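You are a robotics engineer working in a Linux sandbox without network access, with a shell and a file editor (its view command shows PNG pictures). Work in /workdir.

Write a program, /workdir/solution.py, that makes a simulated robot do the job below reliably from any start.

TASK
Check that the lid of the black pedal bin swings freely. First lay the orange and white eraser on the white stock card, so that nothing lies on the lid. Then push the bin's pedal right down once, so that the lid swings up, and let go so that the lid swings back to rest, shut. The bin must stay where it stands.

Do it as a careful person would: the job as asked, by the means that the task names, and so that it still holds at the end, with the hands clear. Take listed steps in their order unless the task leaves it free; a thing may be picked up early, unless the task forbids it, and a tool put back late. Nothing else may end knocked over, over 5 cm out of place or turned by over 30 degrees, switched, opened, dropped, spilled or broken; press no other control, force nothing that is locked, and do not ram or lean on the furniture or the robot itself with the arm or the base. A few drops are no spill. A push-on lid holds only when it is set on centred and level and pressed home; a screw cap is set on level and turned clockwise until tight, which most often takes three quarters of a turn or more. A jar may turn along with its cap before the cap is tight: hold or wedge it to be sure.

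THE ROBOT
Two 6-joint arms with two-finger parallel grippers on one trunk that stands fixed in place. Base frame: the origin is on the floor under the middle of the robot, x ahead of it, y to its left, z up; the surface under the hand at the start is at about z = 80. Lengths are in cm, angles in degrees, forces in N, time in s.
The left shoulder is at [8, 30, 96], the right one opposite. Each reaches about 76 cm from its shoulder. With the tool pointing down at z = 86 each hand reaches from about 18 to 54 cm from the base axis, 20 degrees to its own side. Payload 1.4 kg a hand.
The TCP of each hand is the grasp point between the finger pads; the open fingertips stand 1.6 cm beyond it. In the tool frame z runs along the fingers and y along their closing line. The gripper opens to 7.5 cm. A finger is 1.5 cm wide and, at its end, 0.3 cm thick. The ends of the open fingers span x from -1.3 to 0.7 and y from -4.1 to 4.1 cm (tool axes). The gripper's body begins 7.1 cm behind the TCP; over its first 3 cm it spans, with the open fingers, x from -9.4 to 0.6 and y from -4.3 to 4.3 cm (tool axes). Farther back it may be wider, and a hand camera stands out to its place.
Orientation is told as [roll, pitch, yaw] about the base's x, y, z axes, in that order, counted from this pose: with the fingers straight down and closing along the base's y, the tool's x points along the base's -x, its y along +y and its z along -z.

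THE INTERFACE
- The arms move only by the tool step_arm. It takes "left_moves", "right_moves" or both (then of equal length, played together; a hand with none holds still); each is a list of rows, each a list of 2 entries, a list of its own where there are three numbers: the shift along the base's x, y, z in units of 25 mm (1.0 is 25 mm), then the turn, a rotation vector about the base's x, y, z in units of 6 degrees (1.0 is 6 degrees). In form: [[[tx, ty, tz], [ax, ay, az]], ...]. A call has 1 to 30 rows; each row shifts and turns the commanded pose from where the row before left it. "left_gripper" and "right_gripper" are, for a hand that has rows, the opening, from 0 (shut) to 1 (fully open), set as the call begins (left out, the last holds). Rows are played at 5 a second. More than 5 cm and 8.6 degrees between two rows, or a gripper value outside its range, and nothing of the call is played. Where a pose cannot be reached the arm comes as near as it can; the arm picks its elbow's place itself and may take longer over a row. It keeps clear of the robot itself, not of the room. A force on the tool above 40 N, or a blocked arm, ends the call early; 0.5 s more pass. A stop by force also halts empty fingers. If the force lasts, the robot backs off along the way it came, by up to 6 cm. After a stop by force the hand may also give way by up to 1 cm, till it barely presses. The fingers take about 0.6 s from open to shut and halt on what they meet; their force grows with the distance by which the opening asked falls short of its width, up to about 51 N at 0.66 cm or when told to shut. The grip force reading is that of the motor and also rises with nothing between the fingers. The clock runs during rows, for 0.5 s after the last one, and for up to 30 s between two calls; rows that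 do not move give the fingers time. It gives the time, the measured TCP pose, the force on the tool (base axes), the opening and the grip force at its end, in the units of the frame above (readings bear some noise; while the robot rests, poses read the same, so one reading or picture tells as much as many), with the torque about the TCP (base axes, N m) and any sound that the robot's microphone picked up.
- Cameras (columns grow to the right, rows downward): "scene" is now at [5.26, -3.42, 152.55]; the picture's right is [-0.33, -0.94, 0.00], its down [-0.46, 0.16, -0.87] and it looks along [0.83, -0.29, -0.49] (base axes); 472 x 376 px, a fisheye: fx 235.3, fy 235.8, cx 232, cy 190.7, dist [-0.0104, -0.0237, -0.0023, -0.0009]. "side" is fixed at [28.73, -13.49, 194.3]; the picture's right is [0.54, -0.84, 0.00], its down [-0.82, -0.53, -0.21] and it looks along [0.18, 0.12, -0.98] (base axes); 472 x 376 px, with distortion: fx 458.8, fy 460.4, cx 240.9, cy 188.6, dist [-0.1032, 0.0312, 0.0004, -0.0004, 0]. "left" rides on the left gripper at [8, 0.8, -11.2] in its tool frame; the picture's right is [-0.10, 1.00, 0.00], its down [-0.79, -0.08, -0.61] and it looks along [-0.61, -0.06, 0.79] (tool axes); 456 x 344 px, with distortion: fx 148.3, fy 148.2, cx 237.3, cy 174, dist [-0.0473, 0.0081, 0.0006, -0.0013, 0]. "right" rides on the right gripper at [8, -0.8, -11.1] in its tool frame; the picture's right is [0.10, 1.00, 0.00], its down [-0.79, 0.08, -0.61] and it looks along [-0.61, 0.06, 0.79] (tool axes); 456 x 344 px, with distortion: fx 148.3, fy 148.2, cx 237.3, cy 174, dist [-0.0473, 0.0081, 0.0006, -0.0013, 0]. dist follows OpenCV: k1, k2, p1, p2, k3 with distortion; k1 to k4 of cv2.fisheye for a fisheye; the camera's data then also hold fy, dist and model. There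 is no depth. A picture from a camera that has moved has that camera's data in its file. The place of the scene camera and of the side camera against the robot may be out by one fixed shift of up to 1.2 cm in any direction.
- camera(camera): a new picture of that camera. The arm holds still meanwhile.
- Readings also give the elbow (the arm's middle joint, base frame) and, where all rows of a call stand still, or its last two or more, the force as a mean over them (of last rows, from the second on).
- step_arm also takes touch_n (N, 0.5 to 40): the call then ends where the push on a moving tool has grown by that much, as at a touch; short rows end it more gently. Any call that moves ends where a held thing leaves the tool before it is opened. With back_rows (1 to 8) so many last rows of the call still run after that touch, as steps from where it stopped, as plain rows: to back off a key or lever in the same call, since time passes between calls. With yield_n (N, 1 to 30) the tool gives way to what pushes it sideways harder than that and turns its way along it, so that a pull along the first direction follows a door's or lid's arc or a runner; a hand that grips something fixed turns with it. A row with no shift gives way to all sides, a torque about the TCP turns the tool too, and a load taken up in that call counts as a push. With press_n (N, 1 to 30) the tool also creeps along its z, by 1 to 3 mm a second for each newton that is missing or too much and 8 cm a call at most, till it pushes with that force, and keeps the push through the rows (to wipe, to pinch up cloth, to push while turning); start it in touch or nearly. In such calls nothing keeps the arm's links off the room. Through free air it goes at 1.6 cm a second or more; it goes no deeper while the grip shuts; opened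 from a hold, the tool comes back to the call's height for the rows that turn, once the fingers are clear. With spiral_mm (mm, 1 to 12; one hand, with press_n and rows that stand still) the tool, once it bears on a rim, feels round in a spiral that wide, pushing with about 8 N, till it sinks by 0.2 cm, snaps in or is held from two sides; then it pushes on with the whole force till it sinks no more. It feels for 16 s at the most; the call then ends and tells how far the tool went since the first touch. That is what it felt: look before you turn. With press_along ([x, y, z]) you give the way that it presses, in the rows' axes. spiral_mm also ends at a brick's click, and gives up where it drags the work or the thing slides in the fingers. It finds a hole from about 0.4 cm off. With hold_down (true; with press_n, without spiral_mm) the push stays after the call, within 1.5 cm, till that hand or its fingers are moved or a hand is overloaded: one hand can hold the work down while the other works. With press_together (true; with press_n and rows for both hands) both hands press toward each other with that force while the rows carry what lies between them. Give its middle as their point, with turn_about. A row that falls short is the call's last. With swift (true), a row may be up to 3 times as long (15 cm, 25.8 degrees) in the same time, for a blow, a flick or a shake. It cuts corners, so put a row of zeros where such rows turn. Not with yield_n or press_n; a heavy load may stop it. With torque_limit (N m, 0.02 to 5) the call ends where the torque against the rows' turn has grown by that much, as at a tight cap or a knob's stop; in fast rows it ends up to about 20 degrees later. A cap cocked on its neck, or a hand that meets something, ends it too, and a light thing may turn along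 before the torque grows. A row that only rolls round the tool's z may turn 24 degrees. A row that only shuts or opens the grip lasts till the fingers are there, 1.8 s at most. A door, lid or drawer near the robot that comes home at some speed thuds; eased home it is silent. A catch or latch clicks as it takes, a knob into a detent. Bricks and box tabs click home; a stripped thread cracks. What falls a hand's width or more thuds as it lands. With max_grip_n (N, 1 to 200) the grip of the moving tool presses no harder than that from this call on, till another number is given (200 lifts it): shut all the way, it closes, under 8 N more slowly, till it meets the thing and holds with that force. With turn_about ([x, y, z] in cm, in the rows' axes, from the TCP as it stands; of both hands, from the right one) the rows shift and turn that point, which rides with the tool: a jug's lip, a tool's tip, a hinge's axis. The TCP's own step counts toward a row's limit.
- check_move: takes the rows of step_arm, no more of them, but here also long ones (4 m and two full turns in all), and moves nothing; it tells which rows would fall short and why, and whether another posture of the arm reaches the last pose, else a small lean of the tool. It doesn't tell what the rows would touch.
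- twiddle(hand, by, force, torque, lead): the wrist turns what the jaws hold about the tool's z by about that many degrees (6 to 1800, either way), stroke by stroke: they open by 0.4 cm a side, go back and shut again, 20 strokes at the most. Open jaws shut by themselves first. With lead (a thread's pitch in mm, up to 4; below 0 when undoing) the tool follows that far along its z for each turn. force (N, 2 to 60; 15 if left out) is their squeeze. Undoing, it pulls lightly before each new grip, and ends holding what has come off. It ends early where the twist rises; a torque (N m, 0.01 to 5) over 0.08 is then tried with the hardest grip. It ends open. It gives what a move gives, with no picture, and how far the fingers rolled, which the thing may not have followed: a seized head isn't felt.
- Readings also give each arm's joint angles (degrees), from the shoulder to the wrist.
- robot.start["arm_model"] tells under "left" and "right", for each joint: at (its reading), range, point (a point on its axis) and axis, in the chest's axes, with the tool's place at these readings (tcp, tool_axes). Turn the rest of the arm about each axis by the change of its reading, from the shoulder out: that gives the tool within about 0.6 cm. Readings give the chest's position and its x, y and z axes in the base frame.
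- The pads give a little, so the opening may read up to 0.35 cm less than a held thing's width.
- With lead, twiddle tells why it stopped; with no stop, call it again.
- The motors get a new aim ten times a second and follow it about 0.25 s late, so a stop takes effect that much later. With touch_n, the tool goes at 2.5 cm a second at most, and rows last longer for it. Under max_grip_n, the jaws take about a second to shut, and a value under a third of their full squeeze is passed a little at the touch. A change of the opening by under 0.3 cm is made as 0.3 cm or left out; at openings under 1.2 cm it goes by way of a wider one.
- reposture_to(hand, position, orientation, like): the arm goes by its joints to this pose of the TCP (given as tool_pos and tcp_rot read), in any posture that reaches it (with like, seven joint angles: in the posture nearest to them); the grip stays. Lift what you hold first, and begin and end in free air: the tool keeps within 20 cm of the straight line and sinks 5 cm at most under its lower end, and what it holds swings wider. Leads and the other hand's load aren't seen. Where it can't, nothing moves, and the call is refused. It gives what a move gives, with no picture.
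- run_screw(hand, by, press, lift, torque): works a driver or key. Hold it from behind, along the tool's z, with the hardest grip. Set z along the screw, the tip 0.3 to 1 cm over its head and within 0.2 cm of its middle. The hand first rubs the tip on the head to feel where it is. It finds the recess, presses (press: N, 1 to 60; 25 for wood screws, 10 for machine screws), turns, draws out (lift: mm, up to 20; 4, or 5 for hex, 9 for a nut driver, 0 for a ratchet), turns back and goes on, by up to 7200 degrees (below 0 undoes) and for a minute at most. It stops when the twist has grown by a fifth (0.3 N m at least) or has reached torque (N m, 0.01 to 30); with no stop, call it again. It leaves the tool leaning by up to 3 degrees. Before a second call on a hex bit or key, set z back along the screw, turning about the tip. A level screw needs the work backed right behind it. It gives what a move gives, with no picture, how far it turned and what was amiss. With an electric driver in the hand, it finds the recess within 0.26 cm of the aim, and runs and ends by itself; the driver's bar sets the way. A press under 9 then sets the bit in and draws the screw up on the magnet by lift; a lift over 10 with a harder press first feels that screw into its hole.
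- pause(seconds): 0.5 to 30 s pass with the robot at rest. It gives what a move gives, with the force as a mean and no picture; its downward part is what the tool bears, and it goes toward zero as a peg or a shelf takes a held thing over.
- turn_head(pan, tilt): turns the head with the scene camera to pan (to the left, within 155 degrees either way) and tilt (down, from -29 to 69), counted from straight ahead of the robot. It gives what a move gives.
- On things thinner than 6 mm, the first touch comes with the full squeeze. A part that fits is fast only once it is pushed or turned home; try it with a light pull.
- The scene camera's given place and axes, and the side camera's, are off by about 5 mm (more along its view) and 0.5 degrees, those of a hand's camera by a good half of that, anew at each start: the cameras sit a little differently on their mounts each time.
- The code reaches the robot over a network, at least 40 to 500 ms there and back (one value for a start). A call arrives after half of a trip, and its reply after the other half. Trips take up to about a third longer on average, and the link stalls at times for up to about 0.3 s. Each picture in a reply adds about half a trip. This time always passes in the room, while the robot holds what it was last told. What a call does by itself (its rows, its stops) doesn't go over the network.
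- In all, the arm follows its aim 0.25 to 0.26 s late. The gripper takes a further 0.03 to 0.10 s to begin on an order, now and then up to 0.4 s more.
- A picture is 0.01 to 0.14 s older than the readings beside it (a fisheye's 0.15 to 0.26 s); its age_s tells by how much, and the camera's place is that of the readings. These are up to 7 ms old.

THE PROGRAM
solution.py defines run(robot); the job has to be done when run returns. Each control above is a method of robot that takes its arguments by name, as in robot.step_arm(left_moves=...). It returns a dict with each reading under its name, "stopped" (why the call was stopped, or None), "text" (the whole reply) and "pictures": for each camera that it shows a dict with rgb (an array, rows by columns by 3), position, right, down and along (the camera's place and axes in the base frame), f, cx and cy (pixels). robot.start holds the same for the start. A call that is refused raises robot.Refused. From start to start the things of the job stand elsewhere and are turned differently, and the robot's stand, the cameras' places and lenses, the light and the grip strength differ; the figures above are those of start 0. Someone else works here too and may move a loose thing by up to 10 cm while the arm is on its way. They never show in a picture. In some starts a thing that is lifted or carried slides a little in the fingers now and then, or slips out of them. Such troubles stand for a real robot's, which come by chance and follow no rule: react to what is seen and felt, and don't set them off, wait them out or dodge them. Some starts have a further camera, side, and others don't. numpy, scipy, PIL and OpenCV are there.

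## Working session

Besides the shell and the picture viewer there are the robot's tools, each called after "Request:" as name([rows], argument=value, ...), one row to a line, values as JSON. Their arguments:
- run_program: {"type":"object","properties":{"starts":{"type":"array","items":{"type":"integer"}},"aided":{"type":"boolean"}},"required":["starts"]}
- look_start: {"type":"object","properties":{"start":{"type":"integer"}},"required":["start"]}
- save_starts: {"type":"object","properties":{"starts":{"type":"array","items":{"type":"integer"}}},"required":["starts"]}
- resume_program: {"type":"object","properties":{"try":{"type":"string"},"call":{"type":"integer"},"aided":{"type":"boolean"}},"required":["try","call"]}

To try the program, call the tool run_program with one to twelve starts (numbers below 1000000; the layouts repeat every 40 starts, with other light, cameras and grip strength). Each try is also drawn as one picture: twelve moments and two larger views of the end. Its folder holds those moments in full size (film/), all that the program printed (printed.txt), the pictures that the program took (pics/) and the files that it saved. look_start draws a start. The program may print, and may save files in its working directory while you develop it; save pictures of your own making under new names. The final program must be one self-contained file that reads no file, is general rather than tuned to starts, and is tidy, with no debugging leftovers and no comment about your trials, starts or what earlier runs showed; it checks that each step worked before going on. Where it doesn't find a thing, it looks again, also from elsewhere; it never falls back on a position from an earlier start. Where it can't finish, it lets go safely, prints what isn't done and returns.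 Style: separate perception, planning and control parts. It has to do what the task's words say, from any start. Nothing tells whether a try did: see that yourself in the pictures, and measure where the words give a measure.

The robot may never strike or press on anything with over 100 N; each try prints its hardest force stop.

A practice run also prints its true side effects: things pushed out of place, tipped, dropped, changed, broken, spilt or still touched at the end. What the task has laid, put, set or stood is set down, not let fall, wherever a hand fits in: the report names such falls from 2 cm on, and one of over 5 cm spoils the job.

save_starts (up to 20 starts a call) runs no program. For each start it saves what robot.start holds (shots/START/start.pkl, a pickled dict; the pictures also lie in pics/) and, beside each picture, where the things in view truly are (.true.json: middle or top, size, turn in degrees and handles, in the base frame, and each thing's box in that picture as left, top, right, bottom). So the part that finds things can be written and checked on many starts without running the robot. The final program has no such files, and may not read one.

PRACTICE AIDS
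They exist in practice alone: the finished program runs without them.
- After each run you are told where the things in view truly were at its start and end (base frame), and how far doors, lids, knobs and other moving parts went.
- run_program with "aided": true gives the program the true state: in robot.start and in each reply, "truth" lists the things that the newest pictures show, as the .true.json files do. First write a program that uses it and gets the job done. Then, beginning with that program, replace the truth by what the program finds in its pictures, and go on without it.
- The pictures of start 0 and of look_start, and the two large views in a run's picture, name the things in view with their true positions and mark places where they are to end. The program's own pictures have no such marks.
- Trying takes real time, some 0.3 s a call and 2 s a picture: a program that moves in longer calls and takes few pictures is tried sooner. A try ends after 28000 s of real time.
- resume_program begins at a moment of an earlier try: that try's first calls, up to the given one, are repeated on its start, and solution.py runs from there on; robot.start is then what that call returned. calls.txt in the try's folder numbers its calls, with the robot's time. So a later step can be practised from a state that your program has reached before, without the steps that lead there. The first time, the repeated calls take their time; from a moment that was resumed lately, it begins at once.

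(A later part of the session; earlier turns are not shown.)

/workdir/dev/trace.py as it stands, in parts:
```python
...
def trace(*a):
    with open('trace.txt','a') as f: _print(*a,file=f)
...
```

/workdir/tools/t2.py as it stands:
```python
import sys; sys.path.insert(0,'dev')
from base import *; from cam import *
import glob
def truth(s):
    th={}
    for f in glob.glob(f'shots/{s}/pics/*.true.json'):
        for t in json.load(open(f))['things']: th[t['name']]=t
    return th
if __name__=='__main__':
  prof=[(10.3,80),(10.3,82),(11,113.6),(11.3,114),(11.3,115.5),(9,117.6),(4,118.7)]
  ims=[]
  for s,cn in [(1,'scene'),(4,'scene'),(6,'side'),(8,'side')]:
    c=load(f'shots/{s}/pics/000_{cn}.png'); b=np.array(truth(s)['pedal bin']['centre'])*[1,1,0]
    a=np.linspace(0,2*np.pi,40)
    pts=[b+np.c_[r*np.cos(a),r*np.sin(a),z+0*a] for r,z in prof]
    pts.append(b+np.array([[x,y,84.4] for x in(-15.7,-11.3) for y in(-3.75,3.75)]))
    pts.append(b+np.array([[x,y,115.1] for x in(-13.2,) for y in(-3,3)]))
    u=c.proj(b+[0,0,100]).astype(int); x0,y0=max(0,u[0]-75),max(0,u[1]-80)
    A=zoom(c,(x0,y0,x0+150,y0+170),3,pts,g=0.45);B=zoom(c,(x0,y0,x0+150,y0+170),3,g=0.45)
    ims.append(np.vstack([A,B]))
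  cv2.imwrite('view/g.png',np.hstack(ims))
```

Request:
run_program(starts=[0,2,3,5,6,7], aided=true)

```text
start 0: the program ran to its end; ended at 194 s after 103 calls; force stops 0; side effects: none; picture: runs/010_start0/film.png
truly, at the start (base frame, cm): eraser middle [58.0, -8.6, 119.4], turned 155.0 degrees; stock card middle [57.1, 16.0, 80.0], turned -111.0 degrees; pedal middle [46.5, -10.0, 83.9], turned to -0.0 degrees (shut 0.0, open 6.0); pedal bin middle [60.0, -10.0, 97.2], turned -90.0 degrees; sponge middle [68.0, 33.0, 81.6]; rubber stamp middle [68.0, -38.0, 83.9], turned -90.0 degrees; spray bottle middle [67.5, 48.0, 93.5], turned -70.0 degrees; ink pad middle [77.0, -29.0, 80.8], turned -90.0 degrees; spray bottle trigger middle [66.2, 51.4, 102.5], turned to -0.0 degrees (shut 0.0, open 20.0); pedal bin lid middle [59.9, -10.0, 116.3], turned to -0.0 degrees (shut 0.0, open 94.0)
truly, at the end (base frame, cm): eraser middle [43.1, 13.9, 80.6], turned -130.0 degrees; stock card middle [57.1, 16.0, 80.0], turned -111.0 degrees; pedal middle [46.5, -10.0, 83.9], turned to -0.0 degrees (shut 0.0, open 6.0); spray bottle trigger middle [66.2, 51.4, 102.5], turned to -0.0 degrees (shut 0.0, open 20.0); spray bottle middle [67.5, 48.0, 93.5], turned -70.0 degrees; rubber stamp middle [68.0, -38.0, 83.9], turned -90.0 degrees; sponge middle [68.0, 33.0, 81.6]; pedal bin middle [60.0, -10.0, 97.2], turned -90.0 degrees; pedal bin lid middle [59.9, -10.0, 116.3], turned to -0.0 degrees (shut 0.0, open 94.0)
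truly, parts that move: pedal turns from 0 (shut) to 6 (open) degrees: -0 at the start, -0 to -0 on the way, -0 at the end; spray bottle trigger turns from 0 (shut) to 20 (open) degrees: -0 at the start, -0 to -0 on the way, -0 at the end; pedal bin lid turns from 0 (shut) to 94 (open) degrees: -0 at the start, -0 to -0 on the way, -0 at the end
Trying again: the eraser isn't where it was.
Trying again: the right arm stopped: out of reach.
Trying again: the right arm stopped: out of reach.
Trying again: the right arm stopped: out of reach.
Trying again: the right arm stopped: out of reach.
Trying again: the right arm stopped: out of reach.
Trying again: the right arm stopped: out of reach.
Trying again: the right arm stopped: out of reach.
Trying again: the right arm stopped: out of reach.
Trying again: the right arm stopped: out of reach.
Trying again: the right arm stopped: out of reach.
Trying again: the right arm stopped: out of reach.
Not done: lay the eraser on the card; push the pedal right down and let go; see the lid shut and the eraser in place (the eraser isn't seen on the card).

start 2: the program ran to its end; ended at 141 s after 79 calls; force stops 0; side effects: none; picture: runs/010_start2/film.png
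truly, at the start (base frame, cm): eraser middle [51.7, -17.8, 119.4], turned 1.0 degrees; stock card middle [32.7, 2.3, 80.0], turned -180.0 degrees; pedal middle [36.5, -15.0, 83.9], turned to -0.0 degrees (shut 0.0, open 6.0); sponge middle [58.0, 28.0, 81.6]; spray bottle middle [57.5, 43.0, 93.5], turned -70.0 degrees; pedal bin middle [50.0, -15.0, 97.2], turned -90.0 degrees; spray bottle trigger middle [56.2, 46.4, 102.5], turned to -0.0 degrees (shut 0.0, open 20.0); ink pad middle [67.0, -34.0, 80.8], turned -90.0 degrees; microfibre cloth middle [76.2, 32.7, 81.9], its own corners [[80.3, 43.1, 80.3], [85.8, 30.3, 80.3], [68.9, 25.5, 80.3], [76.5, 38.3, 84.5]], 32% lying open; pedal bin lid middle [49.9, -15.0, 116.3], turned to -0.0 degrees (shut 0.0, open 94.0); price card middle [75.3, 10.0, 84.4], turned -90.0 degrees
truly, at the end (base frame, cm): eraser middle [34.2, 2.9, 80.7], turned 27.0 degrees; stock card middle [32.7, 2.3, 80.0], turned -180.0 degrees; pedal middle [36.5, -15.0, 83.9], turned to -0.0 degrees (shut 0.0, open 6.0); spray bottle trigger middle [56.2, 46.4, 102.5], turned to -0.0 degrees (shut 0.0, open 20.0); spray bottle middle [57.5, 43.0, 93.5], turned -70.0 degrees; rubber stamp middle [58.0, -43.0, 83.9], turned -90.0 degrees; pedal bin middle [50.0, -15.0, 97.2], turned -90.0 degrees; sponge middle [58.0, 28.0, 81.6]; pedal bin lid middle [49.9, -15.0, 116.3], turned to -0.0 degrees (shut 0.0, open 94.0); ink pad middle [67.0, -34.0, 80.8], turned -90.0 degrees
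truly, parts that move: pedal turns from 0 (shut) to 6 (open) degrees: -0 at the start, -0 to 6.5 on the way, -0 at the end; spray bottle trigger turns from 0 (shut) to 20 (open) degrees: -0 at the start, -0 to -0 on the way, -0 at the end; pedal bin lid turns from 0 (shut) to 94 (open) degrees: -0 at the start, -0 to 68.2 on the way, -0 at the end
Done: the eraser lies on the card, and the lid swung up and fell shut again.

start 3: the program ran to its end; ended at 170 s after 105 calls; force stops 0; side effects: none; picture: runs/010_start3/film.png
truly, at the start (base frame, cm): eraser middle [61.3, -7.9, 119.4], turned 156.0 degrees; stock card middle [49.5, 20.6, 80.0], turned -105.0 degrees; pedal middle [46.5, -5.0, 83.9], turned to -0.0 degrees (shut 0.0, open 6.0); rubber stamp middle [68.0, -33.0, 83.9], turned -90.0 degrees; sponge middle [68.0, 38.0, 81.6]; pedal bin middle [60.0, -5.0, 97.2], turned -90.0 degrees; spray bottle middle [67.5, 53.0, 93.5], turned -70.0 degrees; ink pad middle [77.0, -24.0, 80.8], turned -90.0 degrees; spray bottle trigger middle [66.2, 56.4, 102.5], turned to -0.0 degrees (shut 0.0, open 20.0); pedal bin lid middle [59.9, -5.0, 116.3], turned to -0.0 degrees (shut 0.0, open 94.0)
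truly, at the end (base frame, cm): eraser middle [43.7, 14.5, 80.6], turned -134.0 degrees; stock card middle [49.5, 20.7, 80.0], turned -105.0 degrees; pedal middle [46.5, -5.0, 83.9], turned to -0.0 degrees (shut 0.0, open 6.0); spray bottle trigger middle [66.2, 56.4, 102.5], turned to -0.0 degrees (shut 0.0, open 20.0); spray bottle middle [67.5, 53.0, 93.5], turned -70.0 degrees; rubber stamp middle [68.0, -33.0, 83.9], turned -90.0 degrees; sponge middle [68.0, 38.0, 81.6]
truly, parts that move: pedal turns from 0 (shut) to 6 (open) degrees: -0 at the start, -0 to -0 on the way, -0 at the end; spray bottle trigger turns from 0 (shut) to 20 (open) degrees: -0 at the start, -0 to -0 on the way, -0 at the end; pedal bin lid turns from 0 (shut) to 94 (open) degrees: -0 at the start, -0 to -0 on the way, -0 at the end
Trying again: the eraser isn't where it was.
Trying again: the right arm stopped: out of reach.
Trying again: the right arm stopped: out of reach.
Trying again: the right arm stopped: out of reach.
Trying again: the right arm stopped: out of reach.
Trying again: the right arm stopped: out of reach.
Trying again: the right arm stopped: out of reach.
Trying again: the right arm stopped: out of reach.
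Trying again: the right arm stopped: out of reach.
Trying again: the right arm stopped: out of reach.
Trying again: the right arm stopped: out of reach.
Trying again: the right arm stopped: out of reach.
Not done: lay the eraser on the card; push the pedal right down and let go; see the lid shut and the eraser in place (the eraser isn't seen on the card).

start 5: the program ran to its end; ended at 203 s after 117 calls; force stops 0; side effects: none; picture: runs/010_start5/film.png
truly, at the start (base frame, cm): eraser middle [54.7, -7.4, 119.4], turned 127.0 degrees; stock card middle [53.2, 17.5, 80.0], turned 36.0 degrees; pedal middle [41.5, -10.0, 83.9], turned to -0.0 degrees (shut 0.0, open 6.0); sponge middle [63.0, 33.0, 81.6]; pedal bin middle [55.0, -10.0, 97.2], turned -90.0 degrees; rubber stamp middle [63.0, -38.0, 83.9], turned -90.0 degrees; spray bottle middle [62.5, 48.0, 93.5], turned -70.0 degrees; ink pad middle [72.0, -29.0, 80.8], turned -90.0 degrees; spray bottle trigger middle [61.2, 51.4, 102.5], turned to -0.0 degrees (shut 0.0, open 20.0); pedal bin lid middle [54.9, -10.0, 116.3], turned to -0.0 degrees (shut 0.0, open 94.0); microfibre cloth middle [81.2, 37.7, 81.9], its own corners [[85.3, 48.1, 80.3], [90.8, 35.3, 80.3], [73.9, 30.5, 80.3], [81.5, 43.3, 84.5]], 32% lying open; label roll middle [83.0, -29.0, 83.1], turned -90.0 degrees; price card middle [80.3, 15.0, 84.4], turned -90.0 degrees; print key middle [71.2, -61.6, 85.2], slid to -0.0 (shut 0.0, open 0.3)
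truly, at the end (base frame, cm): eraser middle [54.7, 16.8, 80.7], turned -167.0 degrees; stock card middle [53.9, 17.0, 80.0], turned 36.0 degrees; pedal middle [41.5, -10.0, 83.9], turned to -0.0 degrees (shut 0.0, open 6.0); spray bottle trigger middle [61.2, 51.4, 102.5], turned to -0.0 degrees (shut 0.0, open 20.0); spray bottle middle [62.5, 48.0, 93.5], turned -70.0 degrees; rubber stamp middle [63.0, -38.0, 83.9], turned -90.0 degrees; sponge middle [63.0, 33.0, 81.6]; pedal bin middle [55.0, -10.0, 97.2], turned -90.0 degrees; pedal bin lid middle [54.9, -10.0, 116.3], turned to -0.0 degrees (shut 0.0, open 94.0); ink pad middle [72.0, -29.0, 80.8], turned -90.0 degrees
truly, parts that move: pedal turns from 0 (shut) to 6 (open) degrees: -0 at the start, -0 to 6.5 on the way, -0 at the end; spray bottle trigger turns from 0 (shut) to 20 (open) degrees: -0 at the start, -0 to -0 on the way, -0 at the end; pedal bin lid turns from 0 (shut) to 94 (open) degrees: -0 at the start, -0 to 49.5 on the way, -0 at the end; print key slides from 0 (shut) to 3 (open) mm: -0 at the start, -0 to -0 on the way, -0 at the end
Trying again: the eraser isn't where it was.
Trying again: the eraser isn't where it was.
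Done: the eraser lies on the card, and the lid swung up and fell shut again.

start 6: the program ran to its end; ended at 120 s after 74 calls; force stops 0; side effects: none; picture: runs/010_start6/film.png
truly, at the start (base frame, cm): eraser middle [53.0, -11.5, 119.4], turned 176.0 degrees; stock card middle [36.3, 8.3, 80.0], turned 92.0 degrees; pedal middle [41.5, -10.0, 83.9], turned to -0.0 degrees (shut 0.0, open 6.0); sponge middle [63.0, 33.0, 81.6]; rubber stamp middle [63.0, -38.0, 83.9], turned -90.0 degrees; pedal bin middle [55.0, -10.0, 97.2], turned -90.0 degrees; spray bottle middle [62.5, 48.0, 93.5], turned -70.0 degrees; ink pad middle [72.0, -29.0, 80.8], turned -90.0 degrees; spray bottle trigger middle [61.2, 51.4, 102.5], turned to -0.0 degrees (shut 0.0, open 20.0); pedal bin lid middle [54.9, -10.0, 116.3], turned to -0.0 degrees (shut 0.0, open 94.0); microfibre cloth middle [81.2, 37.7, 81.9], its own corners [[85.3, 48.1, 80.3], [90.8, 35.3, 80.3], [73.9, 30.5, 80.3], [81.5, 43.3, 84.5]], 32% lying open; price card middle [80.3, 15.0, 84.4], turned -90.0 degrees; label roll middle [83.0, -29.0, 83.1], turned -90.0 degrees; print key middle [71.2, -61.6, 85.2], slid to -0.0 (shut 0.0, open 0.3)
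truly, at the end (base frame, cm): eraser middle [36.7, 9.2, 80.7], turned -107.0 degrees; stock card middle [36.2, 8.3, 80.0], turned 92.0 degrees; pedal middle [41.5, -10.0, 83.9], turned to -0.0 degrees (shut 0.0, open 6.0); spray bottle trigger middle [61.2, 51.4, 102.5], turned to -0.0 degrees (shut 0.0, open 20.0); spray bottle middle [62.5, 48.0, 93.5], turned -70.0 degrees; rubber stamp middle [63.0, -38.0, 83.9], turned -90.0 degrees; sponge middle [63.0, 33.0, 81.6]; pedal bin middle [55.0, -10.0, 97.2], turned -90.0 degrees; pedal bin lid middle [54.9, -10.0, 116.3], turned to -0.0 degrees (shut 0.0, open 94.0); ink pad middle [72.0, -29.0, 80.8], turned -90.0 degrees
truly, parts that move: pedal turns from 0 (shut) to 6 (open) degrees: -0 at the start, -0 to 6.5 on the way, -0 at the end; spray bottle trigger turns from 0 (shut) to 20 (open) degrees: -0 at the start, -0 to -0 on the way, -0 at the end; pedal bin lid turns from 0 (shut) to 94 (open) degrees: -0 at the start, -0 to 30.1 on the way, -0 at the end; print key slides from 0 (shut) to 3 (open) mm: -0 at the start, -0 to -0 on the way, -0 at the end
Done: the eraser lies on the card, and the lid swung up and fell shut again.

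start 7: the program ran to its end; ended at 135 s after 64 calls; force stops 0; side effects: eraser tipped; eraser was dropped, not set down; picture: runs/010_start7/film.png
truly, at the start (base frame, cm): eraser middle [57.8, -13.4, 119.4], turned 99.0 degrees; stock card middle [44.4, 4.0, 80.0], turned -26.0 degrees; pedal middle [41.5, -15.0, 83.9], turned to -0.0 degrees (shut 0.0, open 6.0); sponge middle [63.0, 28.0, 81.6]; spray bottle middle [62.5, 43.0, 93.5], turned -70.0 degrees; pedal bin middle [55.0, -15.0, 97.2], turned -90.0 degrees; spray bottle trigger middle [61.2, 46.4, 102.5], turned to -0.0 degrees (shut 0.0, open 20.0); rubber stamp middle [63.0, -43.0, 83.9], turned -90.0 degrees; pedal bin lid middle [54.9, -15.0, 116.3], turned to -0.0 degrees (shut 0.0, open 94.0); ink pad middle [72.0, -34.0, 80.8], turned -90.0 degrees; microfibre cloth middle [81.2, 32.7, 81.9], its own corners [[85.3, 43.1, 80.3], [90.8, 30.3, 80.3], [73.9, 25.5, 80.3], [81.5, 38.3, 84.5]], 32% lying open
truly, at the end (base frame, cm): eraser middle [79.1, -4.1, 80.6], turned 96.0 degrees; stock card middle [44.4, 4.0, 80.0], turned -26.0 degrees; pedal middle [41.5, -15.0, 83.9], turned to -0.0 degrees (shut 0.0, open 6.0); spray bottle trigger middle [61.2, 46.4, 102.5], turned to -0.0 degrees (shut 0.0, open 20.0); spray bottle middle [62.5, 43.0, 93.5], turned -70.0 degrees; pedal bin middle [55.0, -15.0, 97.2], turned -90.0 degrees; rubber stamp middle [63.0, -43.0, 83.9], turned -90.0 degrees; pedal bin lid middle [54.9, -15.0, 116.3], turned to -0.0 degrees (shut 0.0, open 94.0); sponge middle [63.0, 28.0, 81.6]; ink pad middle [72.0, -34.0, 80.8], turned -90.0 degrees
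truly, parts that move: pedal turns from 0 (shut) to 6 (open) degrees: -0 at the start, -0 to -0 on the way, -0 at the end; spray bottle trigger turns from 0 (shut) to 20 (open) degrees: -0 at the start, -0 to -0 on the way, -0 at the end; pedal bin lid turns from 0 (shut) to 94 (open) degrees: -0 at the start, -0 to -0 on the way, -0 at the end; label station lid turns from 0 (shut) to 105 (open) degrees: -0 at the start, -0 to -0 on the way, -0 at the end; print key slides from 0 (shut) to 3 (open) mm: -0 at the start, -0 to -0 on the way, -0 at the end; clear key slides from 0 (shut) to 3 (open) mm: -0 at the start, -0 to -0 on the way, -0 at the end; power slider slides from 0 (shut) to 16 (open) mm: 0 at the start, 0 to 0 on the way, 0 at the end
Trying again: the eraser isn't where it was.
Trying again: the eraser isn't where it was.
Trying again: the eraser isn't where it was.
Trying again: the fingers shut to 0.0 cm, which isn't the eraser.
Trying again: the eraser isn't where it was.
Trying again: the eraser isn't where it was.
Trying again: the eraser isn't where it was.
Trying again: the eraser isn't where it was.
Trying again: the eraser isn't where it was.
Trying again: the eraser isn't where it was.
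Trying again: the eraser isn't where it was.
Trying again: the eraser isn't where it was.
Not done: lay the eraser on the card; push the pedal right down and let go; see the lid shut and the eraser in place (the eraser isn't seen on the card).
```

```bash
cd /workdir; cat > tools/tr.sh <<'E'
#!/bin/bash
# tr.sh run [head]
sed 's/  */ /g; s/\[ /[/g' runs/$1/trace.txt | cut -c1-${3:-190} | head -${2:-100}
E
chmod +x tools/tr.sh; tools/tr.sh 010_start0 32 230; echo; tools/tr.sh 010_start3 26 230; echo; tools/tr.sh 010_start7 30
```

```text
 8.2 survey bin [60.3 -10.1 80. ] y-180 card [57.2 16. 80. ] y70 er [58.5 -8.6 119.4] y-24 E[58.0, -8.6, 119.4] y155.0 t4
 8.2 choose_grasp left c1.1 h-24 l86 s0.8 W [57.8 -8.3 119.3] skew 0
 15.0 look_at_eraser bin turn [1.1 5.7 1.2] er [59.1 -8.4 119.1] y-23 E[58.0, -8.6, 119.4] y155.0 t4
 21.9 rise gap 7.5 E[58.0, -8.6, 119.4] y155.0 t4
Trying again: the eraser isn't where it was.
 26.7 survey bin [60.4 -10.1 80. ] y-180 card [57.2 16. 80. ] y70 er [58.6 -8.6 119.4] y-23 E[58.0, -8.6, 119.4] y155.0 t4
 26.7 choose_grasp right c1.2 h-23 l83 s0.8 W [57.9 -8.4 119.4] skew 0
 34.1 look_at_eraser bin turn [1.3 2.5 0.5] er [57.4 -8. 120.8] y-23 E[58.0, -8.6, 119.4] y155.0 t4
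 39.0 look_at_eraser bin turn [1.7 2.2 0.4] er [57.9 -8.4 120.6] y-24 E[58.0, -8.6, 119.4] y155.0 t4
 48.7 land -0.19 free -0.4 [56.51 -7.36 120.4 ] lag[0.1 0.2 0.1] F[-2. -1. -1.] gap 7.5 E[58.0, -8.6, 119.4] y155.0 t4
 53.3 grip (0.0,) gap 2.13 E[58.2, -7.8, 119.4] y157.0 t4
 53.3 close_on right c1.6 h-24 l86 s-0.2 W [56.3 -7.7 120.6]
 55.9 rise gap 2.13 E[54.9, -9.4, 125.5] y157.0 t4
 63.9 look_at_card card [57.3 17.4 81.8] y70 E[55.1, 12.5, 88.8] y-139.0 t43
 68.1 grip (0.0, 5) gap 2.16 E[55.8, 13.2, 86.7] y-139.0 t42
 !! 69.7 None None ['right hand out of reach, approached as far as the arm can: row 4 (row 4: the arm is stretched; short by 0.7 cm and 0.0 degrees)']
 72.2 rise gap 2.16 E[53.8, 11.7, 91.0] y-139.0 t43
Trying again: the right arm stopped: out of reach.
 73.5 look_at_card card [57.1 17.7 81.9] y70 E[53.9, 11.9, 90.2] y-139.0 t43
 77.7 grip (0.0, 5) gap 2.16 E[54.5, 12.8, 87.2] y-139.0 t42
 !! 79.7 None None ['right hand out of reach, approached as far as the arm can: row 6 (row 6: the arm is stretched; short by 0.8 cm and 0.0 degrees)']
 82.3 rise gap 2.16 E[53.3, 11.9, 90.2] y-138.0 t46
Trying again: the right arm stopped: out of reach.
 83.6 look_at_card card [57.1 17.7 81.8] y70 E[53.5, 12.0, 89.8] y-138.0 t45
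 87.8 grip (0.0, 5) gap 2.16 E[54.2, 12.7, 85.8] y-138.0 t46
 !! 89.9 None None ['right hand out of reach, approached as far as the arm can: row 6 (row 6: the arm is stretched; short by 0.6 cm and 0.0 degrees)']
 92.7 rise gap 2.16 E[53.3, 11.8, 89.8] y-139.0 t46
Trying again: the right arm stopped: out of reach.
 93.9 look_at_card card [57.2 17.6 81.8] y70 E[53.5, 12.0, 89.9] y-139.0 t45
 98.1 grip (0.0, 5) gap 2.16 E[54.2, 12.6, 85.6] y-139.0 t46
 !! 100.1 None None ['right hand out of reach, approached as far as the arm can: row 6 (row 6: the arm is stretched; short by 0.7 cm and 0.0 degrees)']
 102.7 rise gap 2.16 E[53.5, 11.9, 90.1] y-139.0 t46

 7.6 survey bin [62.1 -4.8 80. ] y180 card [51. 20.6 80. ] y76 er [63.6 -7.6 119.3] y-23 E[61.3, -7.9, 119.4] y156.0 t4
 7.6 choose_grasp right c2.9 h13 l83 s-1.1 W [60.8 -7.4 119.5] skew 36
 13.8 look_at_eraser bin turn [-1.6 4. 0.1] er [62.6 -7.9 118.5] y-25 E[61.3, -7.9, 119.4] y156.0 t4
 18.4 rise gap 7.5 E[61.3, -7.9, 119.4] y156.0 t4
Trying again: the eraser isn't where it was.
 22.5 survey bin [62.1 -4.8 80. ] y180 card [51. 20.6 80. ] y76 er [63.6 -7.6 119.3] y-23 E[61.3, -7.9, 119.4] y156.0 t4
 22.5 choose_grasp right c3.3 h13 l83 s-1.1 W [59.9 -7.9 118.8] skew 36
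 28.5 look_at_eraser bin turn [-1. 5.7 0.2] er [62.3 -8.1 118.4] y-23 E[61.3, -7.9, 119.4] y156.0 t4
 30.4 look_at_eraser bin turn [-0.9 5.5 0.3] er [62.4 -8. 118.8] y-24 E[61.3, -7.9, 119.4] y156.0 t4
 43.6 land -0.53 free -0.5 [59.51 -7.82 118.57] lag[0.4 0.1 0. ] F[-1. -0. -2.] gap 7.5 E[61.3, -7.9, 119.4] y156.0 t4
 48.4 grip (0.0,) gap 2.1 E[63.1, -7.3, 119.3] y-173.0 t4
 48.4 close_on right c3.1 h12 l86 s-1.1 W [59.6 -7.9 119.1]
 50.8 rise gap 2.1 E[59.7, -7.8, 125.2] y-172.0 t5
 56.5 look_at_card card [49.9 20.4 79.7] y75 E[50.2, 18.8, 89.8] y-129.0 t36
 60.3 grip (0.0, 5) gap 2.13 E[49.6, 20.1, 85.8] y-138.0 t42
 !! 61.7 None None ['right hand out of reach, approached as far as the arm can: row 4 (row 4: the arm is stretched; short by 0.6 cm and 0.0 degrees)']
 64.1 rise gap 2.13 E[47.6, 17.8, 89.4] y-138.0 t44
Trying again: the right arm stopped: out of reach.
 65.2 look_at_card card [50. 20.3 79.7] y75 E[47.2, 17.5, 88.3] y-138.0 t43
 69.0 grip (0.0, 5) gap 2.13 E[49.6, 20.1, 86.1] y-138.0 t41
 !! 70.4 None None ['right hand out of reach, approached as far as the arm can: row 4 (row 4: the arm is stretched; short by 0.5 cm and 0.0 degrees)']
 72.8 rise gap 2.13 E[47.9, 18.2, 90.1] y-138.0 t43
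Trying again: the right arm stopped: out of reach.
 74.1 look_at_card card [50.1 20.1 79.7] y75 E[47.8, 17.3, 89.0] y-129.0 t42
 77.9 grip (0.0, 5) gap 2.13 E[50.3, 20.0, 86.5] y-129.0 t40
 !! 79.1 None None ['right hand out of reach, approached as far as the arm can: row 3 (row 3: the arm is stretched; short by 0.3 cm and 0.0 degrees)']

 7.2 survey bin [55.4 -13.8 80. ] y180 card [44.7 5.5 80. ] y154 er [58.1 -12.5 119.3] y-84 E[57.8, -13.4, 119.4] y99.0 t4
 7.2 choose_grasp left c2.7 h-57 l89 s-1.1 W [57.3 -9.9 119.2] skew 27
Trying again: the eraser isn't where it was.
 18.4 survey bin [55.4 -13.8 80. ] y180 card [44.7 5.6 80. ] y154 er [58.2 -12.5 119.3] y-84 E[57.8, -13.4, 119.4] y99.0 t4
 18.4 choose_grasp left c3.1 h-57 l89 s-1.1 W [57.3 -9.9 119.2] skew 27
Trying again: the eraser isn't where it was.
 29.6 survey bin [55.4 -13.8 80. ] y180 card [44.7 5.5 80. ] y154 er [58.2 -12.5 119.3] y-84 E[57.8, -13.4, 119.4] y99.0 t4
 29.6 choose_grasp left c3.5 h-57 l89 s-1.1 W [57.3 -9.9 119.2] skew 27
Trying again: the eraser isn't where it was.
 40.9 survey bin [55.4 -13.8 80. ] y180 card [44.7 5.5 80. ] y154 er [58.2 -12.5 119.3] y-84 E[57.8, -13.4, 119.4] y99.0 t4
 40.9 choose_grasp right c3.4 h60 l83 s-1.1 W [57.5 -15.2 119.5] skew -36
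 47.7 look_at_eraser bin turn [-4.4 -0.7 0.1] er [57.2 -13.6 121.3] y-83 E[57.8, -13.4, 119.4] y99.0 t4
 49.2 look_at_eraser bin turn [-4. -1. 0.] er [57. -13.9 120.9] y-83 E[57.8, -13.4, 119.4] y99.0 t4
 56.6 land 0.22 free -0.4 [56.5 -16.5 121.42] lag[-0.1 -0.1 0.4] F[-6. 1. -4.] gap 7.5 E[57.8, -13.4, 119.4] y99.0 t4
 !! 62.0 None thud []
 62.0 grip (0.0,) gap 0.0 E[79.1, -4.1, 80.6] y96.0 t180
 64.3 grip (1.0,) gap 7.48 E[79.1, -4.1, 80.6] y96.0 t180
 67.3 rise gap 7.48 E[79.1, -4.1, 80.6] y96.0 t180
Trying again: the fingers shut to 0.0 cm, which isn't the eraser.
 71.1 survey bin [55.4 -13.8 80. ] y180 card [44.8 5.5 80. ] y154 er [64.2 -43.9 80.6] y96 E[79.1, -4.1, 80.6] y96.0 t180
 71.1 choose_grasp right c1.2 h6 l42 s1.0 L [64.5 -43.9 81.5] skew 90
Trying again: the eraser isn't where it was.
 79.0 survey bin [55.5 -13.8 80. ] y180 card [44.8 5.5 80. ] y154 er [64.5 -44. 80.6] y107 E[79.1, -4.1, 80.6] y96.0 t180
 79.0 choose_grasp right c1.4 h-37 l36 s-1.1 W [63.7 -42.4 81.6] skew 36
Trying again: the eraser isn't where it was.
 86.9 survey bin [55.4 -13.8 80. ] y180 card [44.7 5.5 80. ] y154 er [64.5 -43.9 80.6] y107 E[79.1, -4.1, 80.6] y96.0 t180
 86.9 choose_grasp right c1.8 h-37 l36 s-1.1 W [63.6 -42.3 81.6] skew 36
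Trying again: the eraser isn't where it was.
 95.0 survey bin [55.4 -13.8 80. ] y180 card [44.7 5.5 80. ] y154 er [64.4 -43.9 80.6] y107 E[79.1, -4.1, 80.6] y96.0 t180
 95.0 choose_grasp right c2.2 h-37 l36 s-1.1 W [63.6 -42.3 81.6] skew 36
```

```bash
cd /workdir; python3 tools/replay.py 010_start0 010_start3 010_start5 010_start7 | cut -c1-400; tools/tr.sh 010_start5 40
```

```text
010_start0 0s.surv 1l.eras 2s.eras 3l.eras 4s.eras 5s.surv 6r.eras 7r.eras 8s.eras 9r.card 10r.card 11r.card 12r.card 13r.card 14r.card 15r.card 16r.card 17r.card 18r.card 19r.card
010_start3 0s.surv 1r.eras 2r.eras 3s.eras 4s.surv 5r.eras 6r.eras 7r.card 8r.card 9r.card 10r.card 11r.card 12r.card 13r.card 14r.card 15r.card 16r.card 17r.card
010_start5 0s.surv 1l.eras 2s.surv 3l.eras 4s.surv 5l.eras 6l.eras 7s.eras 8l.card 9s.surv 10l.eras 11l.eras 12l.card 13s.surv 14l.peda 15l.peda 16s.angl 17s.angl 18s.surv
010_start7 0s.surv 1l.eras 2s.surv 3l.eras 4s.surv 5l.eras 6s.surv 7r.eras 8r.eras 9s.surv 10r.eras 11s.surv 12r.eras 13s.surv 14r.eras 15s.surv 16r.eras 17s.surv 18r.eras 19s.surv 20r.eras 21s.surv 22r.eras 23s.surv 24r.eras
 7.8 survey bin [56.4 -9.3 80. ] y-180 card [54.2 18.4 80. ] y36 er [56.1 -6.8 119.4] y-53 E[54.7, -7.4, 119.4] y127.0 t4
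 7.8 choose_grasp left c0.9 h-53 l80 s0.8 W [55.7 -6.2 119.5] skew 0
Trying again: the eraser isn't where it was.
 19.5 survey bin [56.3 -9.3 80. ] y180 card [54.1 18.4 80. ] y36 er [56. -6.7 119.4] y-53 E[54.7, -7.4, 119.4] y127.0 t4
 19.5 choose_grasp left c1.3 h-53 l80 s0.8 W [55.6 -6.2 119.5] skew 0
Trying again: the eraser isn't where it was.
 31.0 survey bin [56.4 -9.3 80. ] y-180 card [54.2 18.4 80. ] y36 er [55.4 -9.9 119.5] y-51 E[54.0, -10.5, 119.5] y128.0 t4
 31.0 choose_grasp left c1.8 h-24 l83 s-0.2 W [54. -8.7 119.5] skew 27
 38.1 look_at_eraser bin turn [2.1 2.4 0.3] er [55.7 -10.9 117.4] y-52 E[54.0, -10.5, 119.5] y128.0 t4
 40.3 look_at_eraser bin turn [1.8 3.2 0.1] er [56. -11. 118.3] y-52 E[54.0, -10.5, 119.5] y128.0 t4
 48.0 land -0.41 free -0.9 [55.05 -10.07 118.07] lag[0. -0.3 -0.3] F[-3. 2. -4.] gap 7.5 E[54.0, -10.5, 119.5] y128.0 t4
 52.9 grip (0.0,) gap 2.12 E[54.0, -10.7, 119.5] y145.0 t4
 52.9 close_on left c1.8 h-34 l83 s-0.2 W [54.7 -9.8 118.5]
 55.6 rise gap 2.12 E[48.8, -6.8, 126.1] y145.0 t4
 61.4 look_at_card card [53.1 17.7 79. ] y38 E[53.9, 17.9, 92.4] y-176.0 t38
 65.6 grip (0.0, 5) gap 2.18 E[53.2, 17.8, 87.5] y-177.0 t38
 79.0 land 0.00 free 0.5 [53.57 17.3 80.48] lag[1.6 -0.2 1.1] F[2. 0. 0.] gap 2.18 E[53.4, 17.0, 81.1] y-176.0 t7
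 81.3 grip (0.6906666666666667,) gap 5.18 E[53.4, 17.0, 80.7] y-175.0 t0
 83.9 rise gap 5.18 E[53.4, 17.0, 80.7] y-175.0 t0
 83.9 release_on h5 l42 c1.9 [52.2 17.7 80.5] E[53.4, 17.0, 80.7] y-175.0 t0
 87.0 survey bin [56.4 -9.3 80. ] y180 card [54.3 18.5 80. ] y36 er [56.6 18.1 80.6] y-176 E[53.4, 17.0, 80.7] y-175.0 t0
 87.0 choose_grasp left c0.1 h4 l36 s0.8 W [56.9 18.1 81.6] skew 0
 92.2 look_at_eraser bin turn [-0. 0. -0.1] er [53.8 16.9 79.4] y7 E[53.4, 17.0, 80.7] y-175.0 t0
 94.4 look_at_eraser bin turn [-0. 0. -0.1] er [53.3 17. 80. ] y6 E[53.4, 17.0, 80.7] y-175.0 t0
 109.6 land -0.08 free 0.7 [54.5 16.84 80.94] lag[0.8 -0.2 1.2] F[-1. 0. 3.] gap 7.48 E[53.9, 17.0, 80.7] y-175.0 t0
 114.5 grip (0.0,) gap 2.12 E[54.0, 16.6, 80.7] y-175.0 t1
 114.5 close_on left c0.1 h6 l36 s0.8 W [53.6 17.1 81. ]
 117.0 rise gap 2.12 E[53.7, 16.7, 86.6] y-175.0 t1
 118.7 look_at_card card [54. 17.1 79.3] y38 E[53.8, 17.8, 88.7] y-166.0 t6
 122.7 grip (0.0, 5) gap 2.16 E[54.0, 16.9, 84.7] y-167.0 t6
 134.1 land 0.15 free 0.5 [55.35 17. 81.12] lag[1.1 -0.2 1. ] F[-1. 0. 1.] gap 2.16 E[54.8, 16.6, 80.7] y-167.0 t2
 136.4 grip (0.6880000000000001,) gap 5.16 E[54.7, 16.8, 80.7] y-167.0 t0
 138.9 rise gap 5.16 E[54.7, 16.8, 80.7] y-167.0 t0
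 138.9 release_on h15 l30 c0.3 [54.5 17.2 81. ] E[54.7, 16.8, 80.7] y-167.0 t0
 142.2 survey bin [56.4 -9.3 80. ] y-179 card [54.9 17.9 80. ] y36 er [57.9 18.2 80.6] y-164 E[54.7, 16.8, 80.7] y-167.0 t0
 149.1 look_at_pedal [40.9 -7.5 84.4] turn [1.1 -0.2 0.8]
 153.7 look_at_pedal [41.1 -7.8 84.3] turn [0.9 0.2 0.8]
 165.2 land 0.01 free 0.7 [40.7 -7.94 85.77] lag[0.1 -0.3 1.2] F[-2. 0. 3.] gap 0.0 E[54.7, 16.8, 80.7] y-167.0 t0
 !! 180.9 None click []
 184.8 press 2.87 [40.7 -8.03 82.9 ] lag[0.1 -0.4 5.8] F[-8. 3. 17.] gap 0.0 pedal 6.5
```

View /workdir/runs/010_start7/film.png

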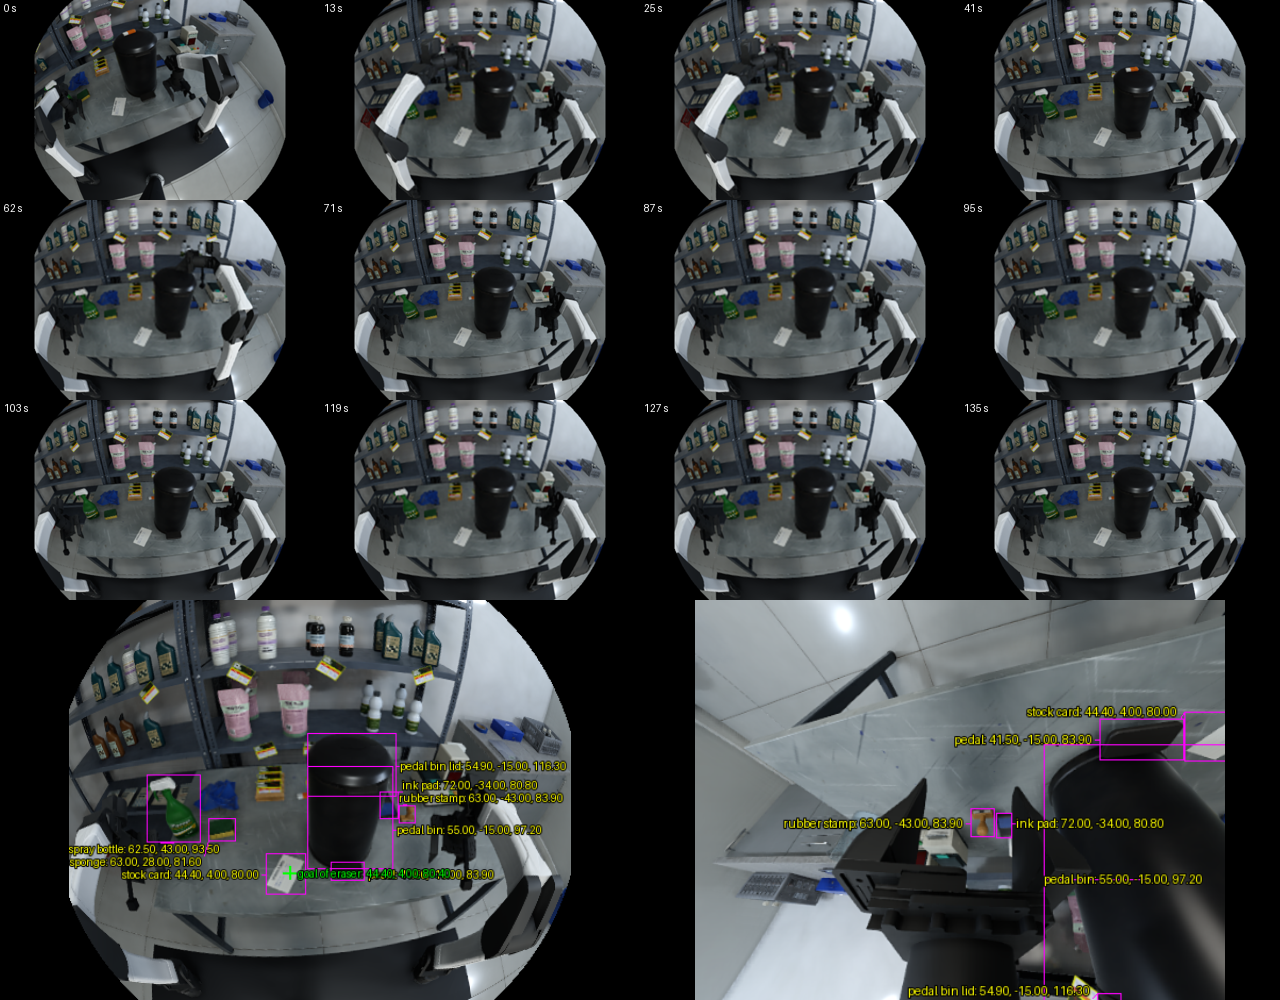

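```bash
cd /workdir; python3 tools/replay.py 010_start0:1:3 010_start3:2 010_start5:1:5 010_start7:1:7:8 010_start0:7; cat tools/p1.py | head -30; cat tools/q2.py | head -30
```

```text
010_start0:1 s0.63 pur0.00 area12 d[ 0.6  0.3 -0.3]
010_start0:3 s0.49 pur0.00 area0 d[ 0.7  0.3 -0.1]
010_start3:2 s0.43 pur0.00 area0 d[-0.7 -0.2 -0.4]
010_start5:1 s0.42 pur0.23 area142 d[ 0.9 -0.8 -2.8]
010_start5:5 s0.48 pur0.65 area125 d[-0.3 -1.5 -2.1]
010_start7:1 s0.50 pur0.00 area67 d[ 0.1 -2.5  0.8]
010_start7:7 s0.64 pur0.95 area217 d[-0.8 -1.2  1.6]
010_start7:8 s0.50 pur0.86 area83 d[ 0.1 -0.4 -0.5]
010_start0:7 s0.57 pur0.00 area0 d[ 0.4 -0.4 -0.2]
import sys,pickle,time; sys.path.insert(0,'dev'); sys.path.insert(0,'tools')
from t2 import truth
for f in('a_geometry','c_planning','c_planning2'): exec(open(f'src/{f}.py').read())
for s in range(30):
    st=pickle.load(open(f'shots/{s}/start.pkl','rb')); th=truth(s); t0=time.time()
    b=th['pedal bin']['centre']; B=upright([b[0],b[1],80],180); e=th['eraser']; E=eraser_on_lid(B,np.array(e['centre']),e['yaw']); c=th['stock card']; C=upright(c['centre'],c['yaw'])
    A={k:ArmModel(st,k) for k in('left','right')}
    rest={k:A[k].balls(A[k].posture(Planner(A[k],B,None).rest()),7.5) for k in A}
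    out=''
    for k,o in(('left','right'),('right','left')):
        P=Planner(A[k],B,rest[o]); g=P.grasp(E,48,lambda g:0)
        if g is None: out+=f' | {k[0]} none'+' '*42; continue
        p=P.placing(g,[C.p],lambda p,e:shortfall(margin_on_card(e,C),1.5)*0.6)
        out+=f' | {k[0]} c{g.cost:4.1f} h{g.heading:4.0f} sk{wrap(g.heading-E.yaw,180):4.0f} l{g.lean} s{g.shift:4.1f} '+(f'P c{p.cost:3.1f} h{p.heading:4.0f} l{p.lean:2}' if p else 'P none        ')
    pr=[Planner(A[k],B,None).press((range(-30,31,10),range(10,31,5),(-105,-90,-75,75,90,105))) for k in A]
    print(f'{s:2}',b[:2],f'dz{E.p[2]-e["centre"][2]:5.2f}',out,[round(float(p[0]),1) if p else None for p in pr],round(time.time()-t0,1))
exec(open('tools/env.py').read())
from t2 import truth
from multiprocessing import Pool
def one(a):
    s,cam=a; st=pickle.load(open(f'shots/{s}/start.pkl','rb')); H={}
    for k in('left','right'):
        A=ArmModel(st,k); P=Pose(np.array(st[k+'_tool_pos']),Rotation.from_euler('xyz',st[k+'_tcp_rot'],degrees=True).as_matrix()@TOOL_DOWN); H[k]=(P.p,P.R,7.5,A.balls(A.posture(P),7.5))
    l=dict(pic=st['pictures'][cam],hands=H,id=f'{s}{cam}'); v=view_of(l); S=true_scene(truth(s)); t0=time.time()
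    B=find_bin(v)
    if B is None: return f'{s} {cam} no bin',None
    dz=80-B.p[2]; sb=support(v,BIN,B); v=v.raised(dz); B=B.shifted(dz*UP); t1=time.time()
    C=find_card(v,B,np.array([51,0,80.]),48,(.05,.05)); t2=time.time(); E=find_eraser(v,B,(.05,.05)); d=B.p-S.bin.p
    o=f'{s:2} {cam[:2]} B{d[:2].round(1)} dz{dz:4.1f} y{wrap(B.yaw-180):3.0f} s{sb:.2f} lid{lid_angle(v,B):2}'
    o+=f' C{(C.p-S.card.p-d)[:2].round(1)} y{wrap(C.yaw-S.card.yaw,180):3.0f} s{support(v,CARD,C):.2f}' if C else ' no card'
    o+=f' E{(E.p-S.eraser.p-d)[:2].round(1)} y{wrap(E.yaw-S.eraser.yaw):4.0f} s{support(v,ERASER,E,B):.2f} o{sleeve_showing(v,E,B)[0]:.2f}' if E else ' no eraser'
    return o,([*d[:2],dz,sb,*(C.p-S.card.p-d)[:2],*(E.p-S.eraser.p-d)[:2],wrap(E.yaw-S.eraser.yaw),support(v,ERASER,E,B),sleeve_showing(v,E,B)[0],lid_angle(v,B)] if C and E else None)
with Pool(2) as p: R=p.map(one,[(s,sys.argv[1]) for s in range(30)])
for o,t in R:
    if t is None or np.hypot(*t[4:6])>1.5 or np.hypot(*t[6:8])>0.8 or abs(t[8])>10 or t[11]>9: print(o)
A=np.array([t for o,t in R if t]); print('bx by dz sb cx cy ex ey eyaw se pur lid'); print(A.mean(0)); print(A.std(0)); print(A.min(0)); print(A.max(0))
```

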